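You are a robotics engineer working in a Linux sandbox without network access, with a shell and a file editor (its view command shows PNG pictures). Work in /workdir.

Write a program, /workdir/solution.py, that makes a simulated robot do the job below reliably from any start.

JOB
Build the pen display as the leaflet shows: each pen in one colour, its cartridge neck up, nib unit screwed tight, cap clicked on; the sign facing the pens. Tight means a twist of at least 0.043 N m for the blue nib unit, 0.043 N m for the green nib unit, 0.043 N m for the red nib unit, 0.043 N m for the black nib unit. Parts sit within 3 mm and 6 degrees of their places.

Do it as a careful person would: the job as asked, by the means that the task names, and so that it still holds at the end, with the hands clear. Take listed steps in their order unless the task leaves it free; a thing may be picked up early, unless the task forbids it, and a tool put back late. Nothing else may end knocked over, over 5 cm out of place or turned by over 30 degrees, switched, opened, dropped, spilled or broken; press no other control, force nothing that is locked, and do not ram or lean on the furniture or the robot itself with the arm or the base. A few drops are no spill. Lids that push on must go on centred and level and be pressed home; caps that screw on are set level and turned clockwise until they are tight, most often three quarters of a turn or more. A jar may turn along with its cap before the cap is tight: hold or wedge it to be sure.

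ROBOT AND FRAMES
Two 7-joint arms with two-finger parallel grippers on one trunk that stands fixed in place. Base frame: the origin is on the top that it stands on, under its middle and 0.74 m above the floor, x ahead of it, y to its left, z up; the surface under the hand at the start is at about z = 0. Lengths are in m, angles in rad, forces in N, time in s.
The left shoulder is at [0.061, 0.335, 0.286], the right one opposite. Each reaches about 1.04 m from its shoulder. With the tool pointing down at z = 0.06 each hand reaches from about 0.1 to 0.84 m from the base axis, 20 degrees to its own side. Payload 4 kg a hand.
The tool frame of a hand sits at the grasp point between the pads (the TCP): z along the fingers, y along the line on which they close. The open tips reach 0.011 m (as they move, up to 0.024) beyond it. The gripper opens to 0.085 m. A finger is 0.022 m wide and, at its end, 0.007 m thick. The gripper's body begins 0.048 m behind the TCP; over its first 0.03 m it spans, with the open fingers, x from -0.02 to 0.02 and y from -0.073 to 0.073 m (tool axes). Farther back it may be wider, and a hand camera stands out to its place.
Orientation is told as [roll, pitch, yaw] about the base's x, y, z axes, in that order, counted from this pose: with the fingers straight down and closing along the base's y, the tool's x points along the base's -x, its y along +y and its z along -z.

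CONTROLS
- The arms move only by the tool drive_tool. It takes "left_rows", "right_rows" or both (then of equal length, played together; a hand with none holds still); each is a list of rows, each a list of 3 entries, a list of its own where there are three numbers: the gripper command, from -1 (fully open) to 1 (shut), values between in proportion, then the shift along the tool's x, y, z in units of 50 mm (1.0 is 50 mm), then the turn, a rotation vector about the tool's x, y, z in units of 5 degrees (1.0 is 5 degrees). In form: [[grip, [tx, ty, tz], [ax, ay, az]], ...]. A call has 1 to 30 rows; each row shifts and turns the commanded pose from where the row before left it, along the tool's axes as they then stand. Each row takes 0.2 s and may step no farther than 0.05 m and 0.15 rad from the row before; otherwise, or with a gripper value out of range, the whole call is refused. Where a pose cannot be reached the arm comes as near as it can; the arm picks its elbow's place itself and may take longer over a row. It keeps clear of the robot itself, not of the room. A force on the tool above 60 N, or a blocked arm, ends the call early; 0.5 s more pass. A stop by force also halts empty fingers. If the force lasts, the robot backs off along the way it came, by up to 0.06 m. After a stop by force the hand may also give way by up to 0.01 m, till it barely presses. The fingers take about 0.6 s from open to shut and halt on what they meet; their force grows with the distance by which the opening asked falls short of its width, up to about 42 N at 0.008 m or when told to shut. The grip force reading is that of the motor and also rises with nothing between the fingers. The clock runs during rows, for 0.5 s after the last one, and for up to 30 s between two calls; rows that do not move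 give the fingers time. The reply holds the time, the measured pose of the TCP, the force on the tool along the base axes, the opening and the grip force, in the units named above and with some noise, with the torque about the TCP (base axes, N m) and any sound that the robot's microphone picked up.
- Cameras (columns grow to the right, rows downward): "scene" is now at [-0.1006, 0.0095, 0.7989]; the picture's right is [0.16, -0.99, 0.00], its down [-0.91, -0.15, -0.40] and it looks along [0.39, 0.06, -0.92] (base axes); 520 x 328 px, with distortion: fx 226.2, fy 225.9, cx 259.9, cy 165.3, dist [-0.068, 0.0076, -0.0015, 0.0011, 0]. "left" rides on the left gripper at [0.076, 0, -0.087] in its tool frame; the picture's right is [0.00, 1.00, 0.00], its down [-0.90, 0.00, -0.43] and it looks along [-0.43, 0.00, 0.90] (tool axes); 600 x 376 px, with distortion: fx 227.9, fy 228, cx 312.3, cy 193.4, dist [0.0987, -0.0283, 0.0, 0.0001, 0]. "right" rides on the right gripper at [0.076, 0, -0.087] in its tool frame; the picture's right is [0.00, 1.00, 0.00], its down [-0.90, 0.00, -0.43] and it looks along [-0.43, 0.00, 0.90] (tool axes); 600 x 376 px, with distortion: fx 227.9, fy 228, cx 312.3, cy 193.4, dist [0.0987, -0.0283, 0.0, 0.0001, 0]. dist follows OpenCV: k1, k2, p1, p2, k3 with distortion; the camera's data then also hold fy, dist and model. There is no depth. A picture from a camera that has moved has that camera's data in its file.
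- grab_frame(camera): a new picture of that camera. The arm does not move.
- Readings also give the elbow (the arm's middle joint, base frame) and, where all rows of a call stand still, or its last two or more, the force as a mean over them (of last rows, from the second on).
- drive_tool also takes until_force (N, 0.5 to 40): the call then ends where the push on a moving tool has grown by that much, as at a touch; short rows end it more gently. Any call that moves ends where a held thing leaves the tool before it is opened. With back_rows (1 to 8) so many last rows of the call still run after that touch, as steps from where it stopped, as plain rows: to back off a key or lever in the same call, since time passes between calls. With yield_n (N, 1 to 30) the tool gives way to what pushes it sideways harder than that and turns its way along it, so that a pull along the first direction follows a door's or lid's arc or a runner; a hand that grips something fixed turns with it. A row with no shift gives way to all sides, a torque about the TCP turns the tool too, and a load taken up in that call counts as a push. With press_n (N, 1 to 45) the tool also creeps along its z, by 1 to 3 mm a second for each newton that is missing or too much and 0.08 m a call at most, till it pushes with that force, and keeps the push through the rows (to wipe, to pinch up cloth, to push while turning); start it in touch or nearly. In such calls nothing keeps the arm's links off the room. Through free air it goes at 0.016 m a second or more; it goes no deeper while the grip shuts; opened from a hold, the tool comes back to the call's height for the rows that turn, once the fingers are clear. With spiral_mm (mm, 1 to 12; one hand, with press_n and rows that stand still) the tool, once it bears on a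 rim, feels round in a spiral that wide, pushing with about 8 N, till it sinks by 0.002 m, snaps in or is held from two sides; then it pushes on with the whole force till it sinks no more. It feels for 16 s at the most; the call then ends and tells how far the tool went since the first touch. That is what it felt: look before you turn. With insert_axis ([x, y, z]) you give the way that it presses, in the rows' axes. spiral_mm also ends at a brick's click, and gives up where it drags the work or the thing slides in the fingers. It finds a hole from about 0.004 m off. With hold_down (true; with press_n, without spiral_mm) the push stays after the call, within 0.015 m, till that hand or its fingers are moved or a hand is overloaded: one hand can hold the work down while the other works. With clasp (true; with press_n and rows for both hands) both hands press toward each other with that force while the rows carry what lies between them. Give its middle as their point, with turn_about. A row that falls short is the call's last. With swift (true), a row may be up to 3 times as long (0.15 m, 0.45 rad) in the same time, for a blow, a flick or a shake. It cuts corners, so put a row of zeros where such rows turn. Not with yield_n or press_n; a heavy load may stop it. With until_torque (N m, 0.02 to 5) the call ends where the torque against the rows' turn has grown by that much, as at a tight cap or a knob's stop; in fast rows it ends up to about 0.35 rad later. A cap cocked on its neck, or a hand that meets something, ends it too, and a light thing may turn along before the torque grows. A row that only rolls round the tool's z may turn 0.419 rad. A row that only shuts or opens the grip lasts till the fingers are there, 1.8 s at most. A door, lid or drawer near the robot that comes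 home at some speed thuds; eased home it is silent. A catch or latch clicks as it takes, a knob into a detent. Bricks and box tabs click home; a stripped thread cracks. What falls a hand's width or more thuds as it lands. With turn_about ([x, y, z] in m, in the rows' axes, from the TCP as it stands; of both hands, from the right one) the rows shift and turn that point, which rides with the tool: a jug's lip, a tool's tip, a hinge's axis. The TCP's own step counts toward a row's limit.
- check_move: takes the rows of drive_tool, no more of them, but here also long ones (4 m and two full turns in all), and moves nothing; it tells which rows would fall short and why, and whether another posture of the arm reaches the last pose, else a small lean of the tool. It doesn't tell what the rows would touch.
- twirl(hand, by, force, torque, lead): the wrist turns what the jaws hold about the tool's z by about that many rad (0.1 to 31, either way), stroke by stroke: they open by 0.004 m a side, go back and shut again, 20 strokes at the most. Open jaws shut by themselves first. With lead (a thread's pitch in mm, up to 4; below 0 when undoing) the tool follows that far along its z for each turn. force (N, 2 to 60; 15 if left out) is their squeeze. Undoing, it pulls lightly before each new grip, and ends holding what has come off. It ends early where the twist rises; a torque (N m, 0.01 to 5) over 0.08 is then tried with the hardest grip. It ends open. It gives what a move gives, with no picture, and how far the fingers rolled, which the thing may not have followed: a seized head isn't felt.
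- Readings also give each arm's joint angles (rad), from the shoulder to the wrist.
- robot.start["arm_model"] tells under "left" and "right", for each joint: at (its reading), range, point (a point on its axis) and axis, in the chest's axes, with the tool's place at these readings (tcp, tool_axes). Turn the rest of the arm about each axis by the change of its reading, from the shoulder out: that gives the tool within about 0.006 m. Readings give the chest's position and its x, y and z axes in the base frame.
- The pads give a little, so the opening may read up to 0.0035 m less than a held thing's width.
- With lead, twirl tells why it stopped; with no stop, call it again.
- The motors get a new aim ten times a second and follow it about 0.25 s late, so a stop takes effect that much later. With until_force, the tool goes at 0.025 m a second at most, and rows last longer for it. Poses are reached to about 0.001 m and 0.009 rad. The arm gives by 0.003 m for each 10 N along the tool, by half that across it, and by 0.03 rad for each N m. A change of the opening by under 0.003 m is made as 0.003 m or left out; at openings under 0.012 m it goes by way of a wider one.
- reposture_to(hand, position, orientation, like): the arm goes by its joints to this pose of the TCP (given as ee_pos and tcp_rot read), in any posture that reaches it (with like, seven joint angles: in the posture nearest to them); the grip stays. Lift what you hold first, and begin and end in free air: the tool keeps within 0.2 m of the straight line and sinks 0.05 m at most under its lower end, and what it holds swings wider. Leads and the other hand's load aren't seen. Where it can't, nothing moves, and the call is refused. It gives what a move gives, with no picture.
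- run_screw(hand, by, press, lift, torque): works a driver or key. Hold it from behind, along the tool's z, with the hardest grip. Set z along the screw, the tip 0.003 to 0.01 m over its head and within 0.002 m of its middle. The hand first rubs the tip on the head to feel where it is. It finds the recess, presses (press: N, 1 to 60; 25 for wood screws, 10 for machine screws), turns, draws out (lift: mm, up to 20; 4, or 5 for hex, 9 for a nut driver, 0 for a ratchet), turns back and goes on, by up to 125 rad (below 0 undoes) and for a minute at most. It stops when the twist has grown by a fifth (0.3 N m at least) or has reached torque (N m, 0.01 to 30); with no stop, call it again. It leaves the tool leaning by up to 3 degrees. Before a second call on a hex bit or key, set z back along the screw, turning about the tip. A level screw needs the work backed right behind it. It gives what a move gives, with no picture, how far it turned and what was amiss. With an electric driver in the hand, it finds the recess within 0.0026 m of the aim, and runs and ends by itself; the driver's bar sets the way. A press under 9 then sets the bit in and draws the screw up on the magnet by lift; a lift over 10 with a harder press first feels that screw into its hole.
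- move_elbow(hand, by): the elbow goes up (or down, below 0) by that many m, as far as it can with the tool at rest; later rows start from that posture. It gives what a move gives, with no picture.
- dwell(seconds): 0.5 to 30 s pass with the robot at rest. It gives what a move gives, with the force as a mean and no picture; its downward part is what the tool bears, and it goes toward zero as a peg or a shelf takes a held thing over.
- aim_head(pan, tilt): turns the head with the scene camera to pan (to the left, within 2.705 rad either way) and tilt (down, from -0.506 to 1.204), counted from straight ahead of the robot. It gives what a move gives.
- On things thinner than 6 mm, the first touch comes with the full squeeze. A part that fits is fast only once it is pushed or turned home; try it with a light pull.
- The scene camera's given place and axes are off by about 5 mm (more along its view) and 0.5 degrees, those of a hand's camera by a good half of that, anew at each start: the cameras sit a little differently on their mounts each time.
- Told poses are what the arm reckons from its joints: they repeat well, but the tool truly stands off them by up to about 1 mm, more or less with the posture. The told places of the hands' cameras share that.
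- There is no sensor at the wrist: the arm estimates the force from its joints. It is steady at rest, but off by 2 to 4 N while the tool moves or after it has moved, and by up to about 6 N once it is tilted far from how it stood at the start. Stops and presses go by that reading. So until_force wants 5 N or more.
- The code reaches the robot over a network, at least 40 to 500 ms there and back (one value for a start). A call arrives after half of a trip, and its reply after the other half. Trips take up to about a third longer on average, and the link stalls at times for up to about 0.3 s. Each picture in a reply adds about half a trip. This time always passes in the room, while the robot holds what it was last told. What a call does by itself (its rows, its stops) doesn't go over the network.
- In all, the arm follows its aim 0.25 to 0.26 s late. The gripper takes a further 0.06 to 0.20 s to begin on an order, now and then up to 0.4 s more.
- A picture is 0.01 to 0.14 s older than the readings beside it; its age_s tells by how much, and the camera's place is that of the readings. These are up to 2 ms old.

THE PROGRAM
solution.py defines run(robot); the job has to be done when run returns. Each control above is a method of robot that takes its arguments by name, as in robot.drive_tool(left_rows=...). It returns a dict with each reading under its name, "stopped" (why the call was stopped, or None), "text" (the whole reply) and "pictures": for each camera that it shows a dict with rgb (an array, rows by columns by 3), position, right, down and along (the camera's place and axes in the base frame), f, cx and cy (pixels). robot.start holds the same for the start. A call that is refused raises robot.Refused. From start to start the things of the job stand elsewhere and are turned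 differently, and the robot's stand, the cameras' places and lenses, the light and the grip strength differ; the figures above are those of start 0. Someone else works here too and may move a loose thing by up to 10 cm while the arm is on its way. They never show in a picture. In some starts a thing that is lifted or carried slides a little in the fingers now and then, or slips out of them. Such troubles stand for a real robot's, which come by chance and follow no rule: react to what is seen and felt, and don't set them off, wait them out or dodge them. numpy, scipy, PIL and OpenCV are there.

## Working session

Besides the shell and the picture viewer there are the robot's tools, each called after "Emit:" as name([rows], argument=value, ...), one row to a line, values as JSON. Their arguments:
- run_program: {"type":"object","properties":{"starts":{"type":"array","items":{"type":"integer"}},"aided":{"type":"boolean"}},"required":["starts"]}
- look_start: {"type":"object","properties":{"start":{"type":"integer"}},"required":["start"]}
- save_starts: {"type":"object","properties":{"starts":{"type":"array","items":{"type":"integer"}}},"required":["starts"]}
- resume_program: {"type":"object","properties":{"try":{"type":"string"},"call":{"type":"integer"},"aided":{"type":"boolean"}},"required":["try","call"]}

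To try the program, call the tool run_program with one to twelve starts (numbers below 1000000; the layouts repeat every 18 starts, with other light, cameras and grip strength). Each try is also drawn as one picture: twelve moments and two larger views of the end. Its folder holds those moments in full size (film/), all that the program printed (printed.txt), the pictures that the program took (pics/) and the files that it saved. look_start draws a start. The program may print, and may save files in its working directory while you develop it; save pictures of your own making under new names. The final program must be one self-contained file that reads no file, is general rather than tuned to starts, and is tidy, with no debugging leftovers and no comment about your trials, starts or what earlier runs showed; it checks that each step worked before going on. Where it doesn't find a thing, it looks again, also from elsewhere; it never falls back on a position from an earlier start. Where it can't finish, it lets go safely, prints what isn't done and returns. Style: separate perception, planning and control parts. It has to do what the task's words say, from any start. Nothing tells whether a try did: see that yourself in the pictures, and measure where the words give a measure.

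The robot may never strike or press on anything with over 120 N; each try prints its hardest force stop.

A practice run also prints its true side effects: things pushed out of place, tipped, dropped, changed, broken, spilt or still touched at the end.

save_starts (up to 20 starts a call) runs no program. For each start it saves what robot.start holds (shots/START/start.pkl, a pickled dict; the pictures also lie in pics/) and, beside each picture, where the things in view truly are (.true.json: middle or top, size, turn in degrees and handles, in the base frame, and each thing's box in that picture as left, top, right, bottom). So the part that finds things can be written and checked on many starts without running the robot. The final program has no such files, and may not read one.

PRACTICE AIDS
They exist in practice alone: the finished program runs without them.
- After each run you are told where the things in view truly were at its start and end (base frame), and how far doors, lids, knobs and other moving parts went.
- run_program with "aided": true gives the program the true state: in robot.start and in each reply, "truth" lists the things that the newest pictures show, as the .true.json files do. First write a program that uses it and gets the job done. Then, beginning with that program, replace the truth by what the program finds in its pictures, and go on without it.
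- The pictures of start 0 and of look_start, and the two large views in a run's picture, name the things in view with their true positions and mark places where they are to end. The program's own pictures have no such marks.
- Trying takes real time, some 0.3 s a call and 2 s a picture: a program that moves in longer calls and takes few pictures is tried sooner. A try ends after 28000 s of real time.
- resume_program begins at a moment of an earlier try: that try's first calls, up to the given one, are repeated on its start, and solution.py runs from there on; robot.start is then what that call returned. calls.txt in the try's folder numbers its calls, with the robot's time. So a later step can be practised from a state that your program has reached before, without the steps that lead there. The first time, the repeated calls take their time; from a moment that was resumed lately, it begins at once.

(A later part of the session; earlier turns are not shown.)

```bash
cd /workdir; cat dev/src/24_parts.py dev/src/28_scene.py
```

```text
def evidence(views, shape, pose, others=(), least_seen=0.5):
    """How clearly the pictures show a shape's edges at a pose, each with the right colour inside; up to 1."""
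    total, weight, whole = 0.0, 0.0, 1e-6
    for view in views:
        eye = transform(inverse(pose), view.eye)
        pixel = np.linalg.norm(eye - shape.centre) / view.focal[0]
        points, across, inner, outer = shape.outline(eye, 0.7 * pixel)
        seen = view.sees(transform(pose, points), others)
        pixels = view.project(transform(pose, [points - 1.2 * pixel * across, points + 1.2 * pixel * across]))
        for material in set(inner):
            for beyond in set(outer[inner == material]):
                group = (inner == material) & (outer == beyond)
                inside, outside = sample(view.likeness(material), pixels[:, group & seen])
                size = np.sqrt(group.sum())
                total += softened(inside - outside).sum() / size
                weight, whole = weight + len(inside) / size, whole + size
    return float(total / max(weight, least_seen * whole))


def resemblance(views, kind, colour, ends, axes, reach):
    """A quick estimate of the evidence for a part in many placements, given by their lower ends and axes."""
    def step(material, inside, outside):
        inner, outer = sample(view.likeness(material or colour), view.project(np.array([inside, outside])))
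        return softened(inner - outer)

    def surface(height, angle, margin=0.0):
        radius = np.maximum(kind.radius(height) + margin, 0)
        return ends + height * axes + radius * (np.cos(angle) * front + np.sin(angle) * side)

    total = 0
    for view in views:
        toward = view.eye - ends - kind.length / 2 * axes
        side = unit(np.cross(axes, toward))
        front = np.cross(side, axes)
        gap = max(reach, 1.1 * np.linalg.norm(toward[0]) / view.focal[0])
        rising = np.sum(toward * axes, axis=1, keepdims=True) > 0
        score, weight = 0, 0
        for low, high, _, _, material in kind.profile:
            heights = (low + midpoints(high - low, 9) * (high - low))[:, None, None] * MM
            sides = np.array([step(material, surface(heights, angle, -gap), surface(heights, angle, gap))
                              for angle in (-np.pi / 2, np.pi / 2)])
            share = np.sqrt(high - low) * (2 if material and colour == 'black' else 1)
            score, weight = score + share * (sides.mean((0, 1)) + sides.min(0).mean(0)) / 2, weight + share
            if material:
                angles = np.array([-0.9, 0, 0.9])[:, None, None]
                inside = surface((low + high) / 2 * MM, angles)
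                for height in (low * MM - gap, high * MM + gap):
                    if 0 < height < kind.length:
                        steps = step(material, inside, surface(height, angles))
                        score, weight = score + 2.5 * (steps.mean(0) + steps.min(0)), weight + 5
        for height, sign, material in ((0, -1, kind.profile[0][4]), (kind.length - 1e-5, 1, kind.profile[-1][4])):
            rim = np.array([surface(height, angle + np.pi * (rising == (sign > 0))) for angle in (-0.7, 0, 0.7)])
            outward = sign * gap * unit(np.cross(toward, side))
            score, weight = score + 3 * step(material, rim - outward, rim + outward).mean(0), weight + 3
        total = total + score / weight
    return total / len(views)


def colour_spots(views, colour, others, count=8):
    """The places low over the table where the pictures agree on a small patch of a colour, the clearest first."""
    heights = np.array([7, 14, 21, 30, 42, 56]) * MM
    maps = []
    for height in heights:
        total, weight = 0, 0.4
        for view in views:
            pixels = view.project(map_points(height))
            seen, level = sample(view.open_mask, pixels), sample(view.likeness(colour), pixels)
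            level = cv2.GaussianBlur(np.where(seen > 0.99, np.maximum(level, 0.15 * level), 2), (0, 0), 0.8)
            patches = cv2.morphologyEx(level, cv2.MORPH_TOPHAT, np.ones((15, 15)))
            total, weight = total + seen * np.minimum(patches, 0.6), weight + seen
        maps.append(cv2.GaussianBlur(total / weight, (0, 0), 1.5))
    maps = np.array(maps)
    cells = np.argwhere((maps == ndimage.maximum_filter(maps, (11, 9, 9))) & (maps > 0.04))
    spots = np.c_[MAP_X[cells[:, 1]], MAP_Y[cells[:, 2]], heights[cells[:, 0]]][np.argsort(-maps[tuple(cells.T)])]
    for thing in others:
        spots = spots[thing.clearance(spots) > (-6 * MM if thing.shape is BOARD else 4 * MM if thing.kind else 1 * MM)]
    return spots[:count]


def views_of_spot(views, spot, others, count=5):
    """The nearest views that show a place and its surroundings."""
    around = spot + np.array([0 * X, X, -X, Y, -Y]) * 0.02
    clear = [view for view in views if view.sees(around).all() and view.sees(spot[None], others, 0)[0]]
    return sorted(clear, key=lambda view: np.linalg.norm(view.eye - spot))[:count]


def directions(tilts, yaws):
    return np.stack(np.broadcast_arrays(np.sin(tilts) * np.cos(yaws), np.sin(tilts) * np.sin(yaws), np.cos(tilts)), -1)


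class Ground:
    """The heights of the table and of the furniture on it around a spot."""

    def __init__(self, spot, things):
        self.corner = spot[:2] - 0.08
        cells = np.stack(np.meshgrid(np.arange(80), np.arange(80)), -1).reshape(-1, 2)
        points, eye = np.c_[self.corner + cells * 2 * MM, np.zeros(len(cells))], spot * [1, 1, 0] + 10 * Z
        shares = [thing.shape.cast(*(transform(inverse(thing.pose), p) for p in (eye, points)))[1]
                  for thing in things if thing.shape in (STAND, RACK, BOARD)]
        self.heights = np.float32(10 * (1 - np.min(shares + [np.ones(len(cells))], axis=0))).reshape(80, 80)

    def lowest(self, kind, places, tilts, yaws):
        """The height of a part's middle where it is let down, at each of these places and in these directions."""
        along, down = directions(tilts, yaws), directions(tilts + np.pi / 2, yaws)
        heights = np.unique(np.r_[np.linspace(0, kind.length, 6), [section[1] * MM for section in kind.profile]] - 1e-5)
        rims = np.array([(height - kind.length / 2) * along + kind.radius(height) * down for height in heights])
        return (sample(self.heights, (places + rims[..., :2] - self.corner) / (2 * MM)) - rims[..., 2]).max(0)

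    def resting(self, kind, places, yaws):
        """The tilt at which a part comes to lie at each place, and the height of its middle."""
        tilts = np.arange(63, 127, 4.5) * DEG
        heights = self.lowest(kind, places, tilts[:, None], yaws)
        return tilts[heights.argmin(0)], heights.min(0)


def guesses(kind, spot, ground, random):
    """Placements to begin a search with, lying, upright and leaning: rows of x, y, yaw, tilt and lift."""
    yaws, along, across = np.mgrid[0:2 * np.pi:10 * DEG, -0.4:0.41:0.07, -3:4].reshape(3, -1)
    places = spot[:2] + (along * kind.length * np.array([np.cos(yaws), np.sin(yaws)])
                         + across * 3.3 * MM * np.array([-np.sin(yaws), np.cos(yaws)])).T
    lying = np.c_[places, yaws, ground.resting(kind, places, yaws)[0], 0 * yaws]
    upright = np.mgrid[-7:8, -7:8, 0:3, :1, :1].reshape(5, -1).T * [2.5 * MM, 2.5 * MM, 120 * DEG, 0, 0]
    upright[:, :2] += spot[:2]
    leaning = random.permutation(lying)[:400] + random.normal(0, [0, 0, 0, 30 * DEG, 6 * MM], (400, 5))
    return np.vstack([lying, upright, leaning])


def placements(views, kind, colour, spot, ground):
    """A few different poses of a part near a spot, with their scores, from a random search that favours rest."""
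    random = np.random.default_rng(0)
    tries = guesses(kind, spot, ground, random)
    for spread, reach, families in ((2, 3.5, 24), (1.6, 2.7, 16), (1.2, 2, 10), (0.8, 1.6, 6), (0.5, 1.3, 4), (0, 1.2, 4)):
        places, yaws, tilts, lifts = tries[:, :2], tries[:, 2], tries[:, 3], np.abs(tries[:, 4])
        axes, heights = directions(tilts, yaws), ground.lowest(kind, places, tilts, yaws) + lifts
        ends = np.c_[places, heights] - kind.length / 2 * axes
        unrest = np.minimum(np.abs(heights - ground.resting(kind, places, yaws)[1]), lifts + 0.03 * np.abs(tilts))
        scores = resemblance(views, kind, colour, ends, axes, reach * MM) - 0.15 * np.tanh(unrest / (8 * MM))
        left, best = np.argsort(-scores), []
        while len(left) and len(best) < families:
            best.append(left[0])
            apart = [np.linalg.norm(end[left] - end[left[0]], axis=1) for end in (ends, ends + kind.length * axes)]
            left = left[np.maximum(*apart) > 6 * MM]
        best = list(dict.fromkeys(best + [np.argmax(scores - np.abs(tilts))]))
        if scores[best[0]] < 0.1:
            break
        children = np.repeat(tries[best], 400 // len(best), axis=0)
        noise = random.normal(0, spread, children.shape) * [MM, MM, 3 * DEG, 1.5 * DEG, 0.4 * MM]
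        tries = np.vstack([tries[best], children + noise])
    return [(pose_along(ends[i], axes[i], heading(yaws[i] + np.pi / 2)), float(scores[i])) for i in best]


LYING, STANDING = slack(2, 1, 4, 6), slack(2, 0.7, 1, 4)
FAINT, CLEAR = 0.25, 0.5


def pen_colour(views, part, pose):
    """The pen colour that the pictures show along the middle of a part."""
    heights = [low + share * (high - low) for low, high, *_, material in part.kind.profile if not material
               for share in midpoints(high - low, 3)]
    points = transform(pose, np.outer(heights, Z) * MM)
    seen = np.vstack([sample(view.image, view.project(points)) for view in views])
    leads = {colour: np.percentile(likeness(seen, colour), 65) for colour in PENS if colour != 'black'}
    return max({**leads, 'black': 0.06}.items(), key=lambda item: item[1])[0]


def weighed(views, part, pose, sigmas, others, reaches=(2, 1.5)):
    """A pose of a part fitted to the pictures, and a score up to 1 for how clearly it is seen there."""
    pose = fit(views, part.shape, pose, sigmas, others, reaches)[0]
    score = evidence(views, part.shape, pose, others)
    return pose, score * (0.4 if part.colour in PENS and pen_colour(views, part, pose) != part.colour else 1)


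def match_part(views, part, spot, others):
    """The best pose for a loose part near a spot, and its score."""
    options = placements(views, part.kind, part.colour, spot, Ground(spot, others))
    matches = [(options[0][0], 0.0)]
    for pose, rough in options:
        upright = axis(pose)[2] > np.cos(12 * DEG)
        if rough > max(0.1, options[0][1] - (0.3 if upright else 0.15)):
            start = shift(origin(pose) + (axis(pose) - Z) * part.kind.length / 2) if upright else pose
            pose, score = weighed(views, part, start, STANDING if upright else LYING, others)
            matches.append((pose, score if upright else min(score + 0.1, 0.7 * score + 0.3 * rough)))
    return max(matches, key=lambda match: match[1])


def overlap(part, pose, other, other_pose):
    """Whether two parts at these poses would run through each other."""
    core = transform(pose, np.outer(np.linspace(0.1, 0.9, 9), part.kind.length * Z))
    return other.shape.clearance(transform(inverse(other_pose), core)).min() < 1 * MM


def share_out(options):
    """The best choice among the matches of several parts in which no two of them overlap."""
    lists = [[(None, FAINT, None)] + sorted(matches, key=lambda match: -match[1])[:4] for matches in options.values()]
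    for choice in sorted(itertools.product(*lists), key=lambda choice: -sum(match[1] for match in choice)):
        found = {part: match for part, match in zip(options, choice) if match[0] is not None}
        if not any(overlap(a, found[a][0], b, found[b][0]) for a, b in itertools.combinations(found, 2)):
            return found
    return {}


FACING_ROBOT = np.arange(-130, -49, 2) * DEG
LEAST_MATCH = {STAND: 0.36, LEAFLET: 0.45, RACK: 0.45, BOARD: 0.4, TRAY: 0.12}
ANY_HEIGHT = slack(8, 4, 0.3, 3)


class Scene:
    """What is known of the things on the table. A part that the stand carries is in its place in the display."""

    def __init__(self):
        self.stand, self.leaflet, self.rack, self.board, self.tray = self.furniture = [
            Thing('stand', STAND), Thing('leaflet', LEAFLET), Thing('rack', RACK), Thing('peg board', BOARD),
            Thing('tray', TRAY)]
        self.parts = [Thing(f'{colour} {kind.name}', kind.shape(colour), kind=kind, colour=colour)
                      for kind in LEAFLET_STEPS for colour in kind.colours]
        self.things = self.furniture + self.parts + [Thing('mast', MAST, np.eye(4))]

    def known(self, *besides):
        return [thing for thing in self.things if thing.place is not None and thing not in besides]

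    def loose(self):
        """The parts that are known to lie or stand about."""
        return [part for part in self.parts if part.place is not None and part.carrier is None]

    def part(self, kind, colour):
        return next(part for part in self.parts if part.kind is kind and part.colour == colour)

    def seat(self, part):
        """Where a part belongs. A pen is built up on its barrel, as that stands in its hole."""
        if part.kind in (CARTRIDGE, NIB, CAP):
            return self.part(BARREL, part.colour).pose @ shift(Z * (part.kind.seat - STAND_FLOOR))
        if part.kind is SIGN:
            return self.stand.pose @ shift(SIGN_SLOT + STAND_FLOOR * Z) @ turn(-90 * DEG * Z)
        return self.stand.pose @ shift({**PEN_HOLES, **INK_WELLS}[part.colour] + STAND_FLOOR * Z)

    def find_furniture(self, thing, views):
        """Looks for a piece of furniture anywhere in the views, or near where it was."""
        yaws = np.arange(0, 360, 3) * DEG if thing is self.stand else FACING_ROBOT
        rivals = [other for other in self.known(thing) if other in self.furniture]
        for pose, score in match_marks(views, thing.shape, yaws, 4):
            if (score > LEAST_MATCH[thing.shape] and all(distance(pose, other.pose) > 0.1 for other in rivals)
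                    and (thing.place is None or distance(pose, thing.pose) < 0.16)):
                thing.put(fit(views, thing.shape, pose, ON_TABLE, self.known(thing))[0])
                return True
        return False

    def follow(self, thing, views):
        """Corrects the pose of a piece of furniture by new views; False if they don't show it."""
        others, sigmas = self.known(thing), ANY_HEIGHT if thing is self.stand else ON_TABLE
        level = shift(origin(thing.pose) * [1, 1, 0]) @ turn(Z * yaw_of(thing.pose))
        pose, agreeing = fit(views, thing.shape, level, sigmas, others, (5, 3, 2, 1.5, 1.5))
        if agreeing < 0.5 and self.find_furniture(thing, views):
            pose, agreeing = fit(views, thing.shape, thing.pose, sigmas, others)
        note('follow', thing.name, agreeing, (origin(pose) - origin(level)) / MM)  # DEV
        if agreeing >= 0.5:
            thing.put(pose)
        return agreeing >= 0.5

    def calibrate(self, mount, views):
        """Calibrates a camera on the stand; False, with nothing changed, unless the views then agree on its pose."""
        before, pose, others = mount.correction, self.stand.pose, self.known(self.stand)
        for reaches in ((10, 8, 6, 4, 2.5, 1.5, 1.5), (4, 2.5, 1.5, 1.5), (2, 1.5)):
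            showing = [view for view in views if view.sees(transform(pose, STAND.edges[0])).mean() > 0.55]
            fits = {view: fit([view], STAND, pose, slack(8, 6, 0.4, 3), others, reaches) for view in showing}
            stands = {view: stand for view, (stand, agreeing) in fits.items() if agreeing > 0.55}
            if len(stands) < 3:
                break
            pose = calibrate(mount, list(stands), list(stands.values()))
        spread = max((distance(stand, pose) for stand in stands.values()), default=0)
        note('calibrate', len(stands), len(showing), spread / MM, origin(mount.correction) / MM)  # DEV
        if len(stands) < 3 or spread > 2 * MM:
            mount.correction = before
            return False
        mount.calibrated = True
        self.stand.put(pose)
        return True

    def usual_places(self, part):
        """The poses in which such a part is kept, each with what carries it there."""
        if part.kind is SIGN:
            places = [shift(RACK_SLOT + RACK_FLOOR * Z) @ turn(side * 90 * DEG * Z) for side in (-1, 1)]
        elif part.kind in (BARREL, CARTRIDGE):
            places = [shift(hole + RACK_FLOOR * Z) for hole in ROWS[part.kind is CARTRIDGE]]
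        else:
            places = [shift(peg + BOARD_TOP * Z) for row in ROWS for peg in row] if part.kind is CAP else []
            return [(self.board.pose @ place, None) for place in places if self.board.place is not None]
        return [(self.rack.pose @ place, self.rack) for place in places if self.rack.place is not None]

    def find(self, parts, views, anywhere=True):
        """Looks for parts where they are kept and, if asked, all over the table. Black comes last: shadows mimic it."""
        for part in parts:
            part.put(None)
        for colour in (*INKS, *SIGN.colours, *PENS):
            options, others = {part: [] for part in parts if part.colour == colour}, self.known()
            for part, matches in options.items():
                for pose, carrier in self.usual_places(part):
                    near = views_of_spot(views, transform(pose, part.kind.length * Z), others)
                    if len(near) > 1 and not any(overlap(part, pose, other, other.pose) for other in others if other.kind):
                        matches.append((*weighed(near, part, pose, STANDING, others, (3, 2, 1.5)), carrier))
            found = share_out(options)
            for spot in self.spots(views, colour) if anywhere and options and SIGN.colours != (colour,) else ():
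                if len(found) == len(options) and min(match[1] for match in found.values()) > CLEAR:
                    break
                near = views_of_spot(views, spot, others)
                for part, matches in options.items() if len(near) > 1 else ():
                    matches.append((*match_part(near, part, spot, others), None))
                found = share_out(options)
            for part, (pose, score, carrier) in found.items():
                note('found', part.name, score, part_error(part, pose))  # DEV
                part.put(pose, carrier)

    def spots(self, views, colour):
        if colour != 'black':
            return colour_spots(views, colour, self.known(), 8)
        black, gold = (colour_spots(views, name, self.known(), 16) for name in ('black', 'gold'))
        return np.vstack([black[:6], gold[:6], black[6:]])

    def confirm(self, part, views):
        """Corrects the pose of a part by near views; forgets it and gives False if the last one doesn't show it."""
        others = self.known(part)
        if part.carrier or part.kind.flats and axis(part.pose)[2] > 0.9:
            pose, score = weighed(views, part, part.pose, STANDING, others, (4, 2.5, 1.5))
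        else:
            pose, score = match_part(views, part, part.centre, others)
        there = score > FAINT and evidence(views[-1:], part.shape, pose, others, 0.3) > 0.15
        note('confirm', part.name, score, there, part_error(part, pose))  # DEV
        part.put(pose if there else None, part.carrier if there else None)
        return there

    def review(self, centre, views, besides):
        """Brings up to date what lies around a place that the views show."""
        for thing in (self.stand, self.rack, self.board):
            if thing.place is not None and thing.clearance(centre[None])[0] < 0.04:
                self.follow(thing, views)
        moved = []
        for part in self.loose():
            others = self.known(part)
            if part is not besides and np.linalg.norm(part.centre - centre) < 0.09 and all(
                    view.sees(part.centre[None], others)[0] for view in views):
                if weighed(views, part, part.pose, LYING, others)[1] < 0.2:
                    moved.append(part)
        self.find(moved, views)

    def seated(self, part, views):
        """The pose in which the views show a part at its seat or standing higher in it; None if they don't."""
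        others, seat = self.known(part), self.seat(part)
        raised = np.arange(0, part.kind.entry - part.kind.seat + 1 * MM, 4 * MM) if len(views) > 1 else [0]
        matches = [(pose := fit(views, part.shape, seat @ shift(Z * height), slack(0.5, 3, 1, 1), others)[0],
                    evidence(views, part.shape, pose, others, 0.25) - 0.03 * (height > 0)) for height in raised]
        pose, score = max(matches, key=lambda match: match[1])
        note('seated', part.name, score, origin(inverse(seat) @ pose) / MM, angle_between(axis(pose), Z) / DEG)  # DEV
        return pose if score > FAINT else None


def fit_held(view, part, tool, sigmas):
    """The place of a part in the fingers of a tool as a view shows it, and its score; slides are looked for."""
    random, best = np.random.default_rng(0), (part.place, -1.0)
    for attempt in range(30):
        start = nudged(part.place, np.zeros(3), random.normal(0, 2 * sigmas) * (attempt > 0))
        place = fit([view], part.shape, start, sigmas, reaches=(6, 4, 2.5, 1.5, 1.5), frames=[tool])[0]
        score = evidence([view], part.shape, tool @ place, least_seen=0.15) - 0.05 * (attempt > 0)
        best = max(best, (place, score), key=lambda match: match[1])
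        if best[1] > 0.4:
            break
    return best
```

```bash
cd /workdir; cat dev/src/40_kinematics.py dev/src/42_routes.py dev/src/44_grasps.py dev/src/50_control.py
```

```text
# ======================================================================================================
# Planning
# ======================================================================================================

class Arm:
    """The kinematics of one arm."""

    def __init__(self, model, chest):
        self.rest = np.array(model['at'])
        self.low, self.high = np.array(model['range']).T
        self.points = np.array(model['point']) + chest
        self.axes = unit(model['axis'])
        self.skews = np.array([skew(direction) for direction in self.axes])
        tool_x, _, tool_z = model['tool_axes']
        self.tool = pose_along(np.array(model['tcp']) + chest, tool_z, tool_x)
        self.shoulder = self.points[1]
        self.upper, self.fore = np.linalg.norm(self.points[[3, 5]] - self.points[[1, 3]], axis=1)
        self.hand = np.linalg.norm(origin(self.tool) - self.points[5])
        self.nearest = np.sqrt(self.upper ** 2 + self.fore ** 2 + 2 * self.upper * self.fore * np.cos(self.high[3]))

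    def forward(self, joints):
        """The tool's pose, and a point and the direction of each joint's axis."""
        angles = (joints - self.rest)[:, None, None]
        turns = np.eye(3) + np.sin(angles) * self.skews + (1 - np.cos(angles)) * self.skews @ self.skews
        steps = np.tile(np.eye(4), (7, 1, 1))
        steps[:, :3, :3] = turns
        steps[:, :3, 3] = self.points - np.einsum('nij,nj->ni', turns, self.points)
        frames = np.array(list(itertools.accumulate(steps, np.matmul)))
        points = np.einsum('nij,nj->ni', frames[:, :3, :3], self.points) + frames[:, :3, 3]
        return frames[-1] @ self.tool, points, np.einsum('nij,nj->ni', frames[:, :3, :3], self.axes)

    def track(self, joints, goal):
        """The joints after a small move to the goal, made with the least joint motion; None if it falls short."""
        free = np.ones(7)
        for _ in range(8):
            tool, points, axes = self.forward(joints)
            error = np.r_[origin(goal) - origin(tool), np.cross(tool[:3, :3].T, goal[:3, :3].T).sum(0) / 2]
            if np.abs(error).max() < 0.5 * MM:
                return joints
            jacobian = np.vstack([np.cross(axes, origin(tool) - points).T, axes.T]) * free
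            wanted = joints + jacobian.T @ np.linalg.solve(jacobian @ jacobian.T + 1e-6 * np.eye(6), error)
            joints = np.clip(wanted, self.low + 0.02, self.high - 0.02)
            free = free * (joints == wanted)
        return None

    def follow(self, joints, poses):
        """The joints at each pose of a path; None if the arm can't follow it."""
        postures = []
        for pose in poses:
            ahead = self.track(joints, pose)
            if ahead is None or np.abs(ahead - joints).max() > 0.6:
                return None
            postures.append(joints := ahead)
        return postures

    def highest_elbow(self, wrist):
        reach = np.linalg.norm(wrist - self.shoulder)
        toward = (wrist - self.shoulder) / reach
        along = np.clip((self.upper ** 2 - self.fore ** 2 + reach ** 2) / (2 * reach), -self.upper, self.upper)
        return self.shoulder + along * toward + np.sqrt(self.upper ** 2 - along ** 2) * unit(Z - toward[2] * toward)

    def lean(self, joints):
        """The angle by which the elbow stands off its highest place."""
        _, points, _ = self.forward(joints)
        toward = points[5] - self.shoulder
        return angle_between(np.cross(toward, points[3] - self.shoulder), np.cross(toward, Z))

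    def ease(self, tool):
        """How far a pose lies within the arm's reach with its elbow up, in metres; negative outside."""
        wrist = origin(tool) - self.hand * axis(tool)
        span = wrist - self.shoulder
        reach = np.linalg.norm(span)
        bend = angle_between(wrist - self.highest_elbow(wrist), axis(tool))
        return min(reach - self.nearest - 0.015, self.upper + self.fore - 0.015 - reach,
                   np.linalg.norm(span[:2]) - 0.14, (self.high[5] - 0.12 - bend) * 0.2)


def interpolate(start, goal, step=0.045, turn_step=0.14, winding=0):
    """Poses along a straight line; the tool's z swings the short way, and a winding adds a full roll about it."""
    tilt = swing(axis(start), axis(goal))
    roll = yaw_of(inverse(turn(tilt) @ start) @ goal) + 2 * np.pi * winding
    count = int(max(1, np.ceil(distance(start, goal) / step), np.ceil(np.hypot(np.linalg.norm(tilt), roll) / turn_step)))
    poses = []
    for part in np.arange(1, count + 1) / count:
        pose = turn(tilt * part) @ start @ turn(Z * roll * part)
        pose[:3, 3] = origin(start) + part * (origin(goal) - origin(start))
        poses.append(pose)
    return poses


def looking(eye, target, top):
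    """The tool's pose that aims its camera from the eye at the target, the picture's top toward a direction."""
    along = np.asarray(target, float) - eye
    return pose_along(eye, along, np.cross(along, top)) @ inverse(CAMERA_IN_TOOL)


MARGIN = 12 * MM
TRAVEL_FLOOR = 80 * MM


@functools.cache
def tool_points(gap_mm, fine):
    """Points all over the gripper and the wrist, in the tool's frame; if fine, they lie densely on the fingers."""
    fingers = gripper(gap_mm).hull(3 * MM) if fine else np.zeros((0, 3))
    return np.vstack([fingers[fingers[:, 2] > -10 * MM], gripper(gap_mm).hull(14 * MM), WRIST.hull(25 * MM)])


def swept(poses, points):
    return np.vstack([transform(pose, points) for pose in poses])


def clearance(points, things, reach):
    """The least distance of the points from the things, but no more than the reach."""
    low, high = points.min(0), points.max(0)
    for thing in things:
        centre = thing.centre
        if np.linalg.norm(centre - np.clip(centre, low, high)) < thing.shape.radius + reach:
            local = transform(inverse(thing.pose), points)
            near = np.all((local > thing.shape.low - reach) & (local < thing.shape.high + reach), axis=1)
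            reach = thing.shape.clearance(local[near]).min(initial=reach)
    return reach


def arm_things(hand):
    """A hand's gripper and arm as obstacles."""
    shoulder, elbow, wrist = hand.arm.forward(hand.joints)[1][[1, 3, 5]]
    return [Thing('gripper', gripper(round(hand.gap / MM)), hand.pose), Thing('wrist', WRIST, hand.pose),
            *(Thing('limb', LIMB, pose_along(a, b - a, X + Y)) for a, b in ((shoulder, elbow), (elbow, wrist)))]


def ways(start, goal, home):
    """Paths between two poses, the shortest first: straight, over the top, or by the arm's home, each way round."""
    paths = []
    for winding in (0, 1, -1):
        paths.append(interpolate(start, goal, winding=winding))
        for height in (0.15, 0.2, 0.26, 0.33):
            top, over = (shift(Z * max(0, height - origin(pose)[2])) @ pose for pose in (start, goal))
            if distance(start, top) + distance(goal, over) > 0.015:
                paths.append(joined(start, top) + interpolate(top, over, winding=winding) + joined(over, goal))
        for there in (0, 1, -1):
            paths.append(joined(start, top) + interpolate(top, home, winding=there)
                         + interpolate(home, over, winding=winding) + joined(over, goal))
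    return sorted(paths, key=len)


def joined(start, goal):
    return interpolate(start, goal, 0.04) if distance(start, goal) > 1 * MM else []


def plan_route(hand, goal, then, things):
    """The cost and the poses of a free way to a goal from which the arm can go on through some more poses."""
    start, rival = hand.pose, arm_things(hand.other)
    body = tool_points(round(hand.gap / MM), False)
    if hand.held:
        body = np.vstack([body, transform(hand.held.place, hand.held.shape.hull(14 * MM))])
    if clearance(transform(goal, body), things + rival, MARGIN) < MARGIN:
        return None
    onward = [pose for a, b in zip([goal, *then], then) for pose in interpolate(a, b)]
    best = None
    for path in ways(start, goal, hand.home):
        if best and len(path) > best[0]:
            break
        dense = [pose for a, b in zip([start] + path, path) for pose in interpolate(a, b, 0.024, 0.1)]
        rising = [np.abs(pose - start)[:2].max() < 1e-6 and pose[2, 3] > start[2, 3] for pose in dense]
        dense = dense[rising.index(False) if False in rising else -1:]
        midway = [pose for pose in dense if min(np.hypot(*(pose - end)[:2, 3]) for end in (start, goal)) > 0.04]
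        if midway and swept(midway, body)[:, 2].min() < TRAVEL_FLOOR:
            continue
        postures = hand.arm.follow(hand.joints, path + onward)
        if postures is None or clearance(swept(dense, body), things + rival, MARGIN) < MARGIN * 0.8:
            continue
        limbs = np.vstack([np.linspace(*hand.arm.forward(joints)[1][[3, 5]], 6) for joints in postures[::3]])
        if clearance(limbs, things + rival, 0.06) == 0.06:
            strain = np.abs(postures[len(path) - 1][[0, 2, 4]]).max()
            cost = len(path) + 20 * max(hand.arm.lean(postures[-1]) - 0.3, 0) + 25 * max(strain - 1.3, 0)
            best = min(best or (cost, path), (cost, path), key=lambda route: route[0])
    return best


def awkwardness(hand, tool):
    """A rough cost of going to a pose; infinite where the arm can't take it with its elbow up."""
    outward = origin(tool) - hand.arm.hand * axis(tool) - hand.arm.shoulder
    roll = angle_between(outward * [1, 1, 0], tool[:3, 0] * [1, 1, 0])
    if hand.arm.ease(tool) < 0 or roll > 165 * DEG:
        return np.inf
    return (0.4 * np.linalg.norm(rotation_of(inverse(hand.pose) @ tool)) + 1.5 * max(roll - 120 * DEG, 0)
            + 20 * max(0.04 - hand.arm.ease(tool), 0))


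def outlooks(hand, target, things, height, seen_from=()):
    """Poses from which a hand's camera sees a place from above, from another side than before; the best first."""
    options = []
    for side, lean, more in itertools.product(np.arange(0, 360, 30) * DEG, (0.07, 0.02), (0, 0.05, 0.1)):
        eye = target + lean * heading(side) + (height + more) * Z
        tool = looking(eye, target, heading(side))
        hidden = any(thing.hides(eye, target[None] + 0.01 * Z, 0)[0] for thing in things
                     if thing.clearance(target[None])[0] > 5 * MM)
        alike = max((0.1 - np.linalg.norm((eye - other)[:2]) for other in seen_from), default=0)
        options.append((awkwardness(hand, tool) + 20 * more + 10 * (0.07 - lean) + 3 * hidden + 50 * max(alike, 0), tool))
    return [tool for cost, tool in sorted(options, key=lambda option: option[0]) if cost < np.inf]


STAND_OFF = 75 * MM
STATION = np.array([0.33, 0, 0.26])


@dataclass(frozen=True, eq=False)
class Grip:
    """A way to hold a part: the tool's pose in the part's frame, and a cost for how far it is from the best way."""
    cost: float
    tool: np.ndarray
    width: float
    opening: float
    useful: bool = True     # whether it can be set into its seat this way, or taken over by the other hand


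def top_grip(kind, extra=0.0, yaw=0.0):
    """The tool's pose over a part's upper end, the fingers closing along a direction, and the width that they meet."""
    height = kind.top_grip + extra
    width = kind.width(height, kind.length)
    return pose_along(Z * (height + fingertip(width)), -Z, heading(yaw + np.pi / 2)), width


def yaws_of(kind):
    return np.linspace(0, 2 * np.pi, kind.flats or 12, endpoint=False)


def upright_in_hand(place):
    return axis(place)[2] < -np.cos(25 * DEG)


def takeover(kind, place, gap):
    """The other hand's pose, in the holding tool's frame, for taking a part by its upper end; None without room."""
    holder = [Thing('gripper', gripper(round(gap / MM)), np.eye(4)), Thing('wrist', WRIST, np.eye(4))]
    for extra in np.array([0, 2, 4, 6]) * MM:
        tool, width = top_grip(kind, extra, np.pi / 2)
        tool = pose_along(origin(place), axis(place), Y) @ tool
        poses = [tool @ shift(-Z * back) for back in (0, 0.02)]
        points = np.vstack([swept(poses, tool_points(round(width / MM) + more, True)) for more in (0, 14)])
        if clearance(points, holder, 2.5 * MM) > 2.4 * MM:
            return tool
    return None


@functools.cache
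def top_grips(kind):
    return [Grip(extra / 4 + (spare < 12), *top_grip(kind, extra * MM, yaw),
                 kind.width(kind.top_grip, kind.length) + spare * MM)
            for extra, yaw, spare in itertools.product((0, 4), yaws_of(kind), (14, 8))]


@functools.cache
def side_grips(kind):
    """The ways to pinch a part from the side, its frame's x pointing down. The best leave its upper end free."""
    grips, best = [], min(kind.top_grip - 14 * MM, kind.length / 2)
    heights = best + np.array([0, -3, -6, -10, -16, 3, 8, 14, 20, 27]) * MM
    for height, pitch, depth, flip in itertools.product(heights, (0, 15, -15, 30, -30), (6, 3.5, 1.5), (1, -1)):
        width = kind.width(height - 11 * MM, height + 11 * MM)
        if not -3 * MM < height < kind.length - 3 * MM or (depth == 1.5) != (width < 8 * MM) or width < 6 * MM:
            continue
        tool = (pose_along(Z * height, X, flip * Z) @ turn(Y * pitch * DEG)
                @ shift(Z * (depth * MM - fingertip(width))))
        useful = takeover(kind, inverse(tool), width) is not None
        cost = abs(height - best) / (10 * MM) + abs(pitch) / 20 + (depth == 3.5) + 10 * (not useful)
        for roll, spare, aside in itertools.product((0, 15, -15, 30, -30), (16, 11, 7), (0, 2.5, -2.5)):
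            if spare > 7 or not aside:
                grips.append(Grip(cost + abs(roll) / 15 + (16 - spare) / 6 + abs(aside) / 3,
                                  turn(Z * roll * DEG) @ tool @ shift(Y * aside * MM), width, width + spare * MM, useful))
    return grips


def room_for(tool, grip, things):
    """How far the fingers stay from other things as they come in and close, up to 4 mm."""
    wide, shut = (tool_points(round(gap / MM), True) for gap in (grip.opening, grip.width))
    room = 4 * MM
    for points, back in ((wide, 0), (shut, 0), (wide, 0.012), (wide, 0.03), (wide, 0.05)):
        points = transform(tool @ shift(-Z * back), points)
        room = clearance(points, things, min(room, points[:, 2].min() + 1.5 * MM))
        if room < -2 * MM:
            break
    return room


def plan_grasps(hands, part, things, tried=(), least_room=0.5 * MM):
    """The best few ways to pick a part up, the best first, each as its cost, hand, tool pose and grip."""
    pose = part.pose
    options = [(grip, pose @ grip.tool) for grip in top_grips(part.kind)]
    if axis(pose)[2] < 0.8 and part.kind is not SIGN:
        lying = pose_along(origin(pose), axis(pose), -Z)
        options += [(grip, lying @ grip.tool) for grip in side_grips(part.kind)]
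    options = [(grip.cost + max(np.arccos(-tool[2, 2]) / DEG - 15, 0) / 15, grip, tool)
               for grip, tool in options if tool[2, 2] < -np.cos(50 * DEG)]
    near = [thing for thing in things if np.linalg.norm(thing.centre - part.centre) < thing.shape.radius + 0.3]
    found = []
    for cost, grip, tool in sorted(options, key=lambda option: option[0]):
        if len(found) > 5 and cost > found[5][0]:
            break
        room = room_for(tool, grip, near)
        if room < least_room:
            continue
        cost += 1.2 * (4 - room / MM) + 3 * sum(np.abs(tool - other)[:3, :3].max() < 0.2 and distance(tool, other) < 0.008
                                              for other in tried)
        for hand in hands:
            total = (cost + 20 * max(-hand.side * origin(tool)[1], 0)
                     + max(awkwardness(hand, tool @ shift(-Z * back)) for back in (0, STAND_OFF)))
            if total < np.inf:
                found = sorted(found + [(total, hand, tool, grip)], key=lambda grasp: grasp[0])
    return found[:12]


def gripped(part, tool, gap):
    """A part's place in the fingers once they have closed on it, which centres it and turns its flats to them."""
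    place = inverse(tool) @ part.pose
    result = pose_along(origin(place) * [1, 0, 1], axis(place) * [1, 0, 1], Y if place[1, 0] > 0 else -Y)
    on_corners = part.kind is BARREL and gap > 18 * MM
    return result @ turn(Z * 30 * DEG * on_corners)


def offering(hand):
    """The pose in which a hand holds its part out at the station, for the other hand to see or to take."""
    along = axis(hand.held.place)
    if upright_in_hand(hand.held.place):
        pose = pose_along(STATION, [0, -hand.side, -1], X)
    else:
        lean = np.arccos(-along[2]) / 2
        inward = np.array([0, -hand.side * np.sin(lean), -np.cos(lean)])
        pose = pose_along(STATION, inward, np.sign(along[0]) * Z)
    return pose @ shift(-origin(hand.held.place))


def seatings(hand, seat, things):
    """The turns about its seat's axis with which a held part can be set in, the best first."""
    part, options = hand.held, []
    points = tool_points(round(hand.gap / MM) + 12, True)
    for yaw in [0.0] if part.kind is SIGN else yaws_of(part.kind):
        tool = seat @ turn(Z * yaw) @ inverse(part.place)
        room = clearance(transform(tool, points), things, 20 * MM)
        cost = max(awkwardness(hand, shift(Z * rise) @ tool) for rise in (0, 0.08)) + (20 - room / MM) / 8
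        if room > 2 * MM and cost < np.inf:
            options.append((cost, yaw))
    return [yaw for _, yaw in sorted(options)]


def free_places(hand, things):
    """Poses of the tool that bring its part to rest on a clear bit of the table, the nearest first."""
    part = hand.held
    along = Z if upright_in_hand(part.place) else X
    level = pose_along(np.zeros(3), along, Y) @ inverse(pose_along(origin(part.place), axis(part.place), Y))
    level = level if level[2, 2] < 0 else turn(X * np.pi) @ level
    hull = transform(level @ part.place, part.shape.hull(4 * MM))
    level = shift(-np.r_[hull.mean(0)[:2], hull[:, 2].min()]) @ level
    spots = np.mgrid[0.16:0.45:0.02, -0.5:0.51:0.02, :1].reshape(3, -1).T
    room = np.min([thing.clearance(spots + 0.005 * Z) for thing in things], axis=0)
    costs = np.linalg.norm(spots - origin(hand.pose), axis=1) + 20 * np.maximum(0.075 - room, 0)
    tools = [shift(spot) @ turn(Z * yaw) @ level for spot in spots[np.argsort(costs)[:24:3]] for yaw in yaws_of(CAP)[::2]]
    body = np.vstack([tool_points(round(hand.gap / MM) + 12, False), transform(part.place, part.shape.hull(4 * MM))])
    return [tool for tool in tools if awkwardness(hand, tool) < 2 and clearance(transform(tool, body), things, 0.01) > 0.005]


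# ======================================================================================================
# Control
# ======================================================================================================

TOOL_DOWN = np.diag([-1.0, 1, -1])


class Hand:
    """One arm with its gripper and camera: its readings and its elementary moves."""

    def __init__(self, robot, readings, name):
        self.robot, self.readings, self.name = robot, readings, name
        self.arm = Arm(readings['arm_model'][name], np.array(readings['chest position']))
        self.command = -1.0

    @property
    def pose(self):
        pose = shift(self.readings[self.name + '_ee_pos'])
        pose[:3, :3] = Rotation.from_euler('xyz', self.readings[self.name + '_tcp_rot']).as_matrix() @ TOOL_DOWN
        return pose

    @property
    def joints(self):
        return np.array(self.readings[self.name + '_joint angles'])

    @property
    def gap(self):
        return float(np.clip(self.readings[self.name + '_finger_gap'], 0, OPEN_GAP))

    def call(self, control, **arguments):
        reply = getattr(self.robot, control)(**arguments)
        self.readings.update(reply)
        return reply

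    def drive(self, rows, **options):
        return self.call('drive_tool', **{self.name + '_rows': rows}, **options)

    def move(self, poses, **options):
        """Drives through the poses; gives the reason if the move was stopped on the way."""
        for first in range(0, len(poses), 30):
            chunk = poses[first:first + 30]
            previous = poses[first - 1] if first else self.pose
            steps = [inverse(a) @ b for a, b in zip([previous] + chunk, chunk)]
            rows = [[self.command, (origin(s) / 0.05).tolist(), (rotation_of(s) / (5 * DEG)).tolist()] for s in steps]
            stopped = self.drive(rows, **options)['stopped']
            if stopped:
                return stopped
        return None

    def line(self, goal, step=0.03, **options):
        return self.move(interpolate(self.pose, goal, step), **options)

    def wait(self, rows, **options):
        return self.drive([[self.command, [0, 0, 0], [0, 0, 0]]] * rows, **options)

    def open(self, gap):
        self.command = float(np.clip(1 - 2 * gap / OPEN_GAP, -1, 1))
        self.wait(1)
```

```bash
cd /workdir; cat dev/lib.py; cat dev/g1.py; cat dev/collect.py | head -120; ls runs dev
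```

```text
import glob,pickle,time,sys,os
import numpy as np, cv2
np.set_printoptions(suppress=True,precision=2,linewidth=170)
def note(*a): print(*[round(x,2) if isinstance(x,float) else x for x in a]) if VERB else None
VERB=False
def part_error(part,pose): return ''
for _f in sorted(glob.glob('/workdir/dev/src/*.py')):
    exec(compile(open(_f).read(),_f,'exec'))
STARTS=[0,1,19]+list(range(2,18))
def load(s): return pickle.load(open(sorted(glob.glob(f'/workdir/runs/*_start{s}/data.pkl'))[-1],'rb'))
def tpose(t):
    """true pose, origin at the middle"""
    a=(t['yaw']-90)*DEG; ti=t['tilt']*DEG
    if t['tilt']==0: return shift(t['centre'])@turn(Z*t['yaw']*DEG)
    return pose_along(t['centre'],heading(a)*np.sin(ti)+Z*np.cos(ti),heading(a+np.pi/2))
def rdpose(rd,h):
    p=shift(rd[h+'_ee_pos']); p[:3,:3]=Rotation.from_euler('xyz',rd[h+'_tcp_rot']).as_matrix()@np.diag([-1.,1,-1]); return p
def rawproj(p,P):
    q=(P-p['position'])@np.c_[p['right'],p['down'],p['along']]; x=q[...,:2]/q[...,2:]; r2=(x*x).sum(-1,keepdims=True)
    return x*(1+p['dist'][0]*r2+p['dist'][1]*r2*r2)*p['f']+[p['cx'],p['cy']]
def sheet(ims,cols,name='a'):
    H=max(i.shape[0] for i in ims);W=max(i.shape[1] for i in ims)
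    ims=[np.pad(i,((0,H-i.shape[0]),(0,W-i.shape[1]),(0,0))) for i in ims]
    while len(ims)%cols: ims.append(np.zeros_like(ims[0]))
    cv2.imwrite(f'/workdir/pics/{name}.png',np.vstack([np.hstack(ims[i:i+cols]) for i in range(0,len(ims),cols)])[:,:,::-1])
def label(im,t):
    im=np.ascontiguousarray(im); cv2.putText(im,str(t),(3,12),0,0.42,(255,255,0),1); return im
def views_of(d,mounts=None):
    mounts=mounts or {'left':Mount(),'right':Mount()}; out=[]
    for p in d['pics']:
        if p['tag'] in('away','gripper'): continue
        c=p['cam']; o='left' if c=='right' else 'right'
        v=View(p['pic'],mounts[c],[(rdpose(p['rd'],h),float(np.clip(p['rd'][h+'_finger_gap'],0,OPEN_GAP))) for h in(c,o)]); v.tag=p['tag']; v.cam=c; v.truth={t['name']:t for t in p['truth']}; v.rgb=p['pic']['rgb']; out.append(v)
    return out,mounts
def calibrated(s,M=[]):
    if not M: M.append(pickle.load(open('/workdir/dev/mounts.pkl','rb')))
    d=load(s); V,m=views_of(d)
    for c in m: m[c].correction=M[0][s][c]; m[c].calibrated=True
    return d,V
def err(p,t,sym=360): return np.r_[(origin(p)[:2]-t['centre'][:2])*1000,(yaw_of(p)/DEG-t['yaw']+sym/2)%sym-sym/2]
def draw(v,items,sc=2,box=None):
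    im=cv2.resize(v.rgb,None,fx=sc,fy=sc,interpolation=cv2.INTER_CUBIC)
    for sh,T in items:
        P=sh.outline(transform(inverse(T),v.eye),.0006)[0]
        for x,y in (v.project(transform(T,P))+.5)*sc-.5:
            if 0<=x<im.shape[1]-1 and 0<=y<im.shape[0]-1: im[round(y),round(x)]=(0,255,255)
    return im
if os.path.exists('/workdir/pics/a.png'): os.remove('/workdir/pics/a.png')
exec(open('/workdir/dev/lib.py').read())
from multiprocessing import Pool
KN={BARREL:'pen barrel',CARTRIDGE:'ink cartridge',NIB:'nib unit',CAP:'pen cap',BOTTLE:'ink bottle'}
def tname(p): return 'pen sign' if p.kind is SIGN else p.colour+' '+KN[p.kind]
def build(s):
    d,V=calibrated(s); sv=[v for v in V if v.tag=='survey']; al=[v for v in V if v.tag=='survey' or v.tag.startswith('close')]
    T={}
    for v in al: T.update(v.truth)
    T={**d['truth'],**T}; sc=Scene(); L=[]
    for th,n in zip(sc.furniture,('pen stand','pen leaflet','barrel rack','peg board','returns basket')):
        ok=sc.find_furniture(th,sv)
        e=err(th.pose,T[n]) if ok else None
        if not ok or abs(e).max()>3: L.append(f'{th.name} {e}')
    sc.find([p for p in sc.parts if p.kind in(BARREL,CARTRIDGE,SIGN)],sv,False)
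    sc.find([p for p in sc.parts if p.place is None],al)
    for p in sc.parts:
        if p.place is None: L.append(p.name+' MISSING'); continue
        if tname(p) in T:
            e=(p.centre-T[tname(p)]['centre'])*1000
            if np.linalg.norm(e)>3.5: L.append(f'{p.name} {e}')
    return d,sc,L
def job(s):
    cv2.setNumThreads(1); t0=time.time(); d,sc,L=build(s)
    pickle.dump({t.name:t.pose for t in sc.known()},open(f'/workdir/dev/scene{s}.pkl','wb'))
    return f'{s} {time.time()-t0:.0f}s '+' | '.join(L)
if __name__=='__main__':
    with Pool(2) as p:
        for r in p.imap(job,[int(a) for a in sys.argv[1:]] or STARTS): print(r)
import pickle, time
LOG=open('log.txt','w')
np.set_printoptions(suppress=True,precision=3,linewidth=150)
def P(*a): LOG.write(' '.join(map(str,a))+'\n'); LOG.flush()
def travel(h,goal,hmin=0.24):
    best=None; s=h.pose
    for w in (0,1,-1):
        a=s.copy(); a[2,3]=max(a[2,3],hmin); b=goal.copy(); b[2,3]=max(b[2,3],hmin)
        poses=(interpolate(s,a) if distance(s,a)>.002 else [])+interpolate(a,b,winding=w)+(interpolate(b,goal) if distance(b,goal)>.002 else [])
        qs=h.arm.follow(h.joints,poses)
        if qs is None: continue
        c=len(poses)+60*h.arm.lean(qs[-1])+25*max(0,abs(qs[-1][[0,2,4]]).max()-1.3)
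        if best is None or c<best[0]: best=(c,poses,qs)
    if best is None: P('no route',h.name,origin(goal),h.arm.ease(goal)); return False
    r=h.move(best[1]+[best[1][-1]]); q=best[2][-1]
    P(h.name,'t',h.readings['time_s'],len(best[1]),'err',(origin(h.pose)-origin(goal))*1000,np.linalg.norm(rotation_of(inverse(goal)@h.pose)).round(4),'dq',abs(h.joints-q).max().round(3),'lean',round(h.arm.lean(h.joints),2),h.joints,r,[l for l in h.readings['text'].split('\n') if 'reach' in l or 'heard' in l])
    if h.arm.lean(h.joints)>.5:
        h.call('move_elbow',hand=h.name,by=.3); P(' elbow t',h.readings['time_s'],round(h.arm.lean(h.joints),2),h.joints)
    return True
def run(robot):
    t0=time.time(); rd=dict(robot.start); L,R=[Hand(robot,rd,n) for n in('left','right')]
    T={}; pics=[]
    def note(r):
        for t in r['truth']: T[t['name']]=t
    def snap(h,tag):
        n=h if isinstance(h,str) else h.name
        r=robot.grab_frame(camera=n); note(r); pics.append(dict(tag=tag,cam=n,pic=r['pictures'][n],rd={k:v for k,v in rd.items() if k not in('pictures','truth','arm_model')},truth=r['truth']))
    def look(h,eye,target,top,tag,hmin=.24):
        g=looking(np.array(eye,float),target,-top)
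        if h.arm.ease(g)<0: P('skip',tag,h.name); return False
        if travel(h,g,hmin): snap(h,tag); return True
    def park(h):
        s=1 if h is L else -1
        travel(h,pose_along([.27,s*.56,.36],-Z,heading(180*DEG-s*20*DEG)),.3)
    note(robot.start)
    L.call('aim_head',pan=2.5,tilt=-.3); snap('scene','away')
    for h in (L,R): h.line(pose_along([.38,h.pose[1,3],.36],-Z,-X),.045)
    park(R)
    st=T['pen stand']; S=np.array([*st['centre'][:2],.03]); ya=st['yaw']*DEG
    for h,s in((L,1),(R,-1)):
        look(h,[.22,s*.03,.36],[.33,s*.03,0],X,'survey',.28)
        look(h,[.22,s*.24,.36],[.33,s*.22,0],X,'survey',.28)
        look(h,[.27,s*.47,.36],[.33,s*.40,0],X,'survey',.28)
        look(h,[.42,s*.30,.38],[.33,s*.27,0],-X,'survey',.28)
        look(h,[.42,s*.02,.38],[.33,s*.02,0],-X,'survey',.28)
        for az,lean,ht in((0,.03,.2),(s*90,.11,.2),(180,.12,.17),(-s*90,.09,.24)):
            d=heading(az*DEG)
            look(h,S+d*lean+Z*ht,S,-d,'stand',.2)
        if h is L:
            B=np.array(T['blue pen barrel']['centre'])+[-.02,.025,0]
            for az,lean,ht in((180,.09,.22),(-90,.12,.21),(-20,.08,.23)):
                d=heading(az*DEG); look(h,B+d*lean+Z*ht,B,-d,'rack',.2)
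            look(h,[.3,-.05,.3],[.56,-.14,.12],Z,'leaflet',.26)
            look(h,[.3,.55,.4],[.3,.9,0],Y,'away',.3)
            park(L)
    names=[n for n in T if 'nib' in n or 'cap' in n or 'bottle' in n]
    rng=np.random.default_rng(0)
    for n in sorted(names,key=lambda n:T[n]['centre'][1]):
        c=np.array(T[n]['centre'])
        for k in range(8):
            d=heading(rng.uniform(0,2*np.pi)); eye=c+d*rng.uniform(.03,.1)+Z*.19
            g=looking(eye,c,d)
            if max(eye[0],g[0,3],(origin(g)-.2*axis(g))[0])<.44 and R.arm.ease(g)>0:
                if look(R,eye,c,-d,'close '+n,.18): break
    pickle.dump(dict(pics=pics,truth=T,start=robot.start),open('data.pkl','wb'))
    P(len(names),len(T),'real',time.time()-t0,'from',t0); P(list(T))
dev:
collect.py
collect2.py
crop.py
e1.py
e2.py
e3.py
e4.py
e5.py
e6.py
g1.py
k1.py
k2.py
kin0.py
lib.py
m1.py
m2.py
m3.py
met.py
mount0.pkl
mounts.pkl
p1.py
p2.py
p3.py
p4.py
scene0.pkl
scene1.pkl
scene10.pkl
scene11.pkl
scene12.pkl
scene13.pkl
scene14.pkl
scene15.pkl
scene16.pkl
scene17.pkl
scene19.pkl
scene2.pkl
scene3.pkl
scene4.pkl
scene5.pkl
scene6.pkl
scene7.pkl
scene8.pkl
scene9.pkl
sheet.py
show.py
src
xlib.py

runs:
002_start1
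003_start0
004_start0
005_start0
006_start0
007_start0
008_start0
009_start0
010_start0
010_start1
011_start10
011_start11
011_start12
011_start19
011_start2
011_start3
011_start4
011_start5
011_start6
011_start7
011_start8
011_start9
012_start13
012_start14
012_start15
012_start16
012_start17
```

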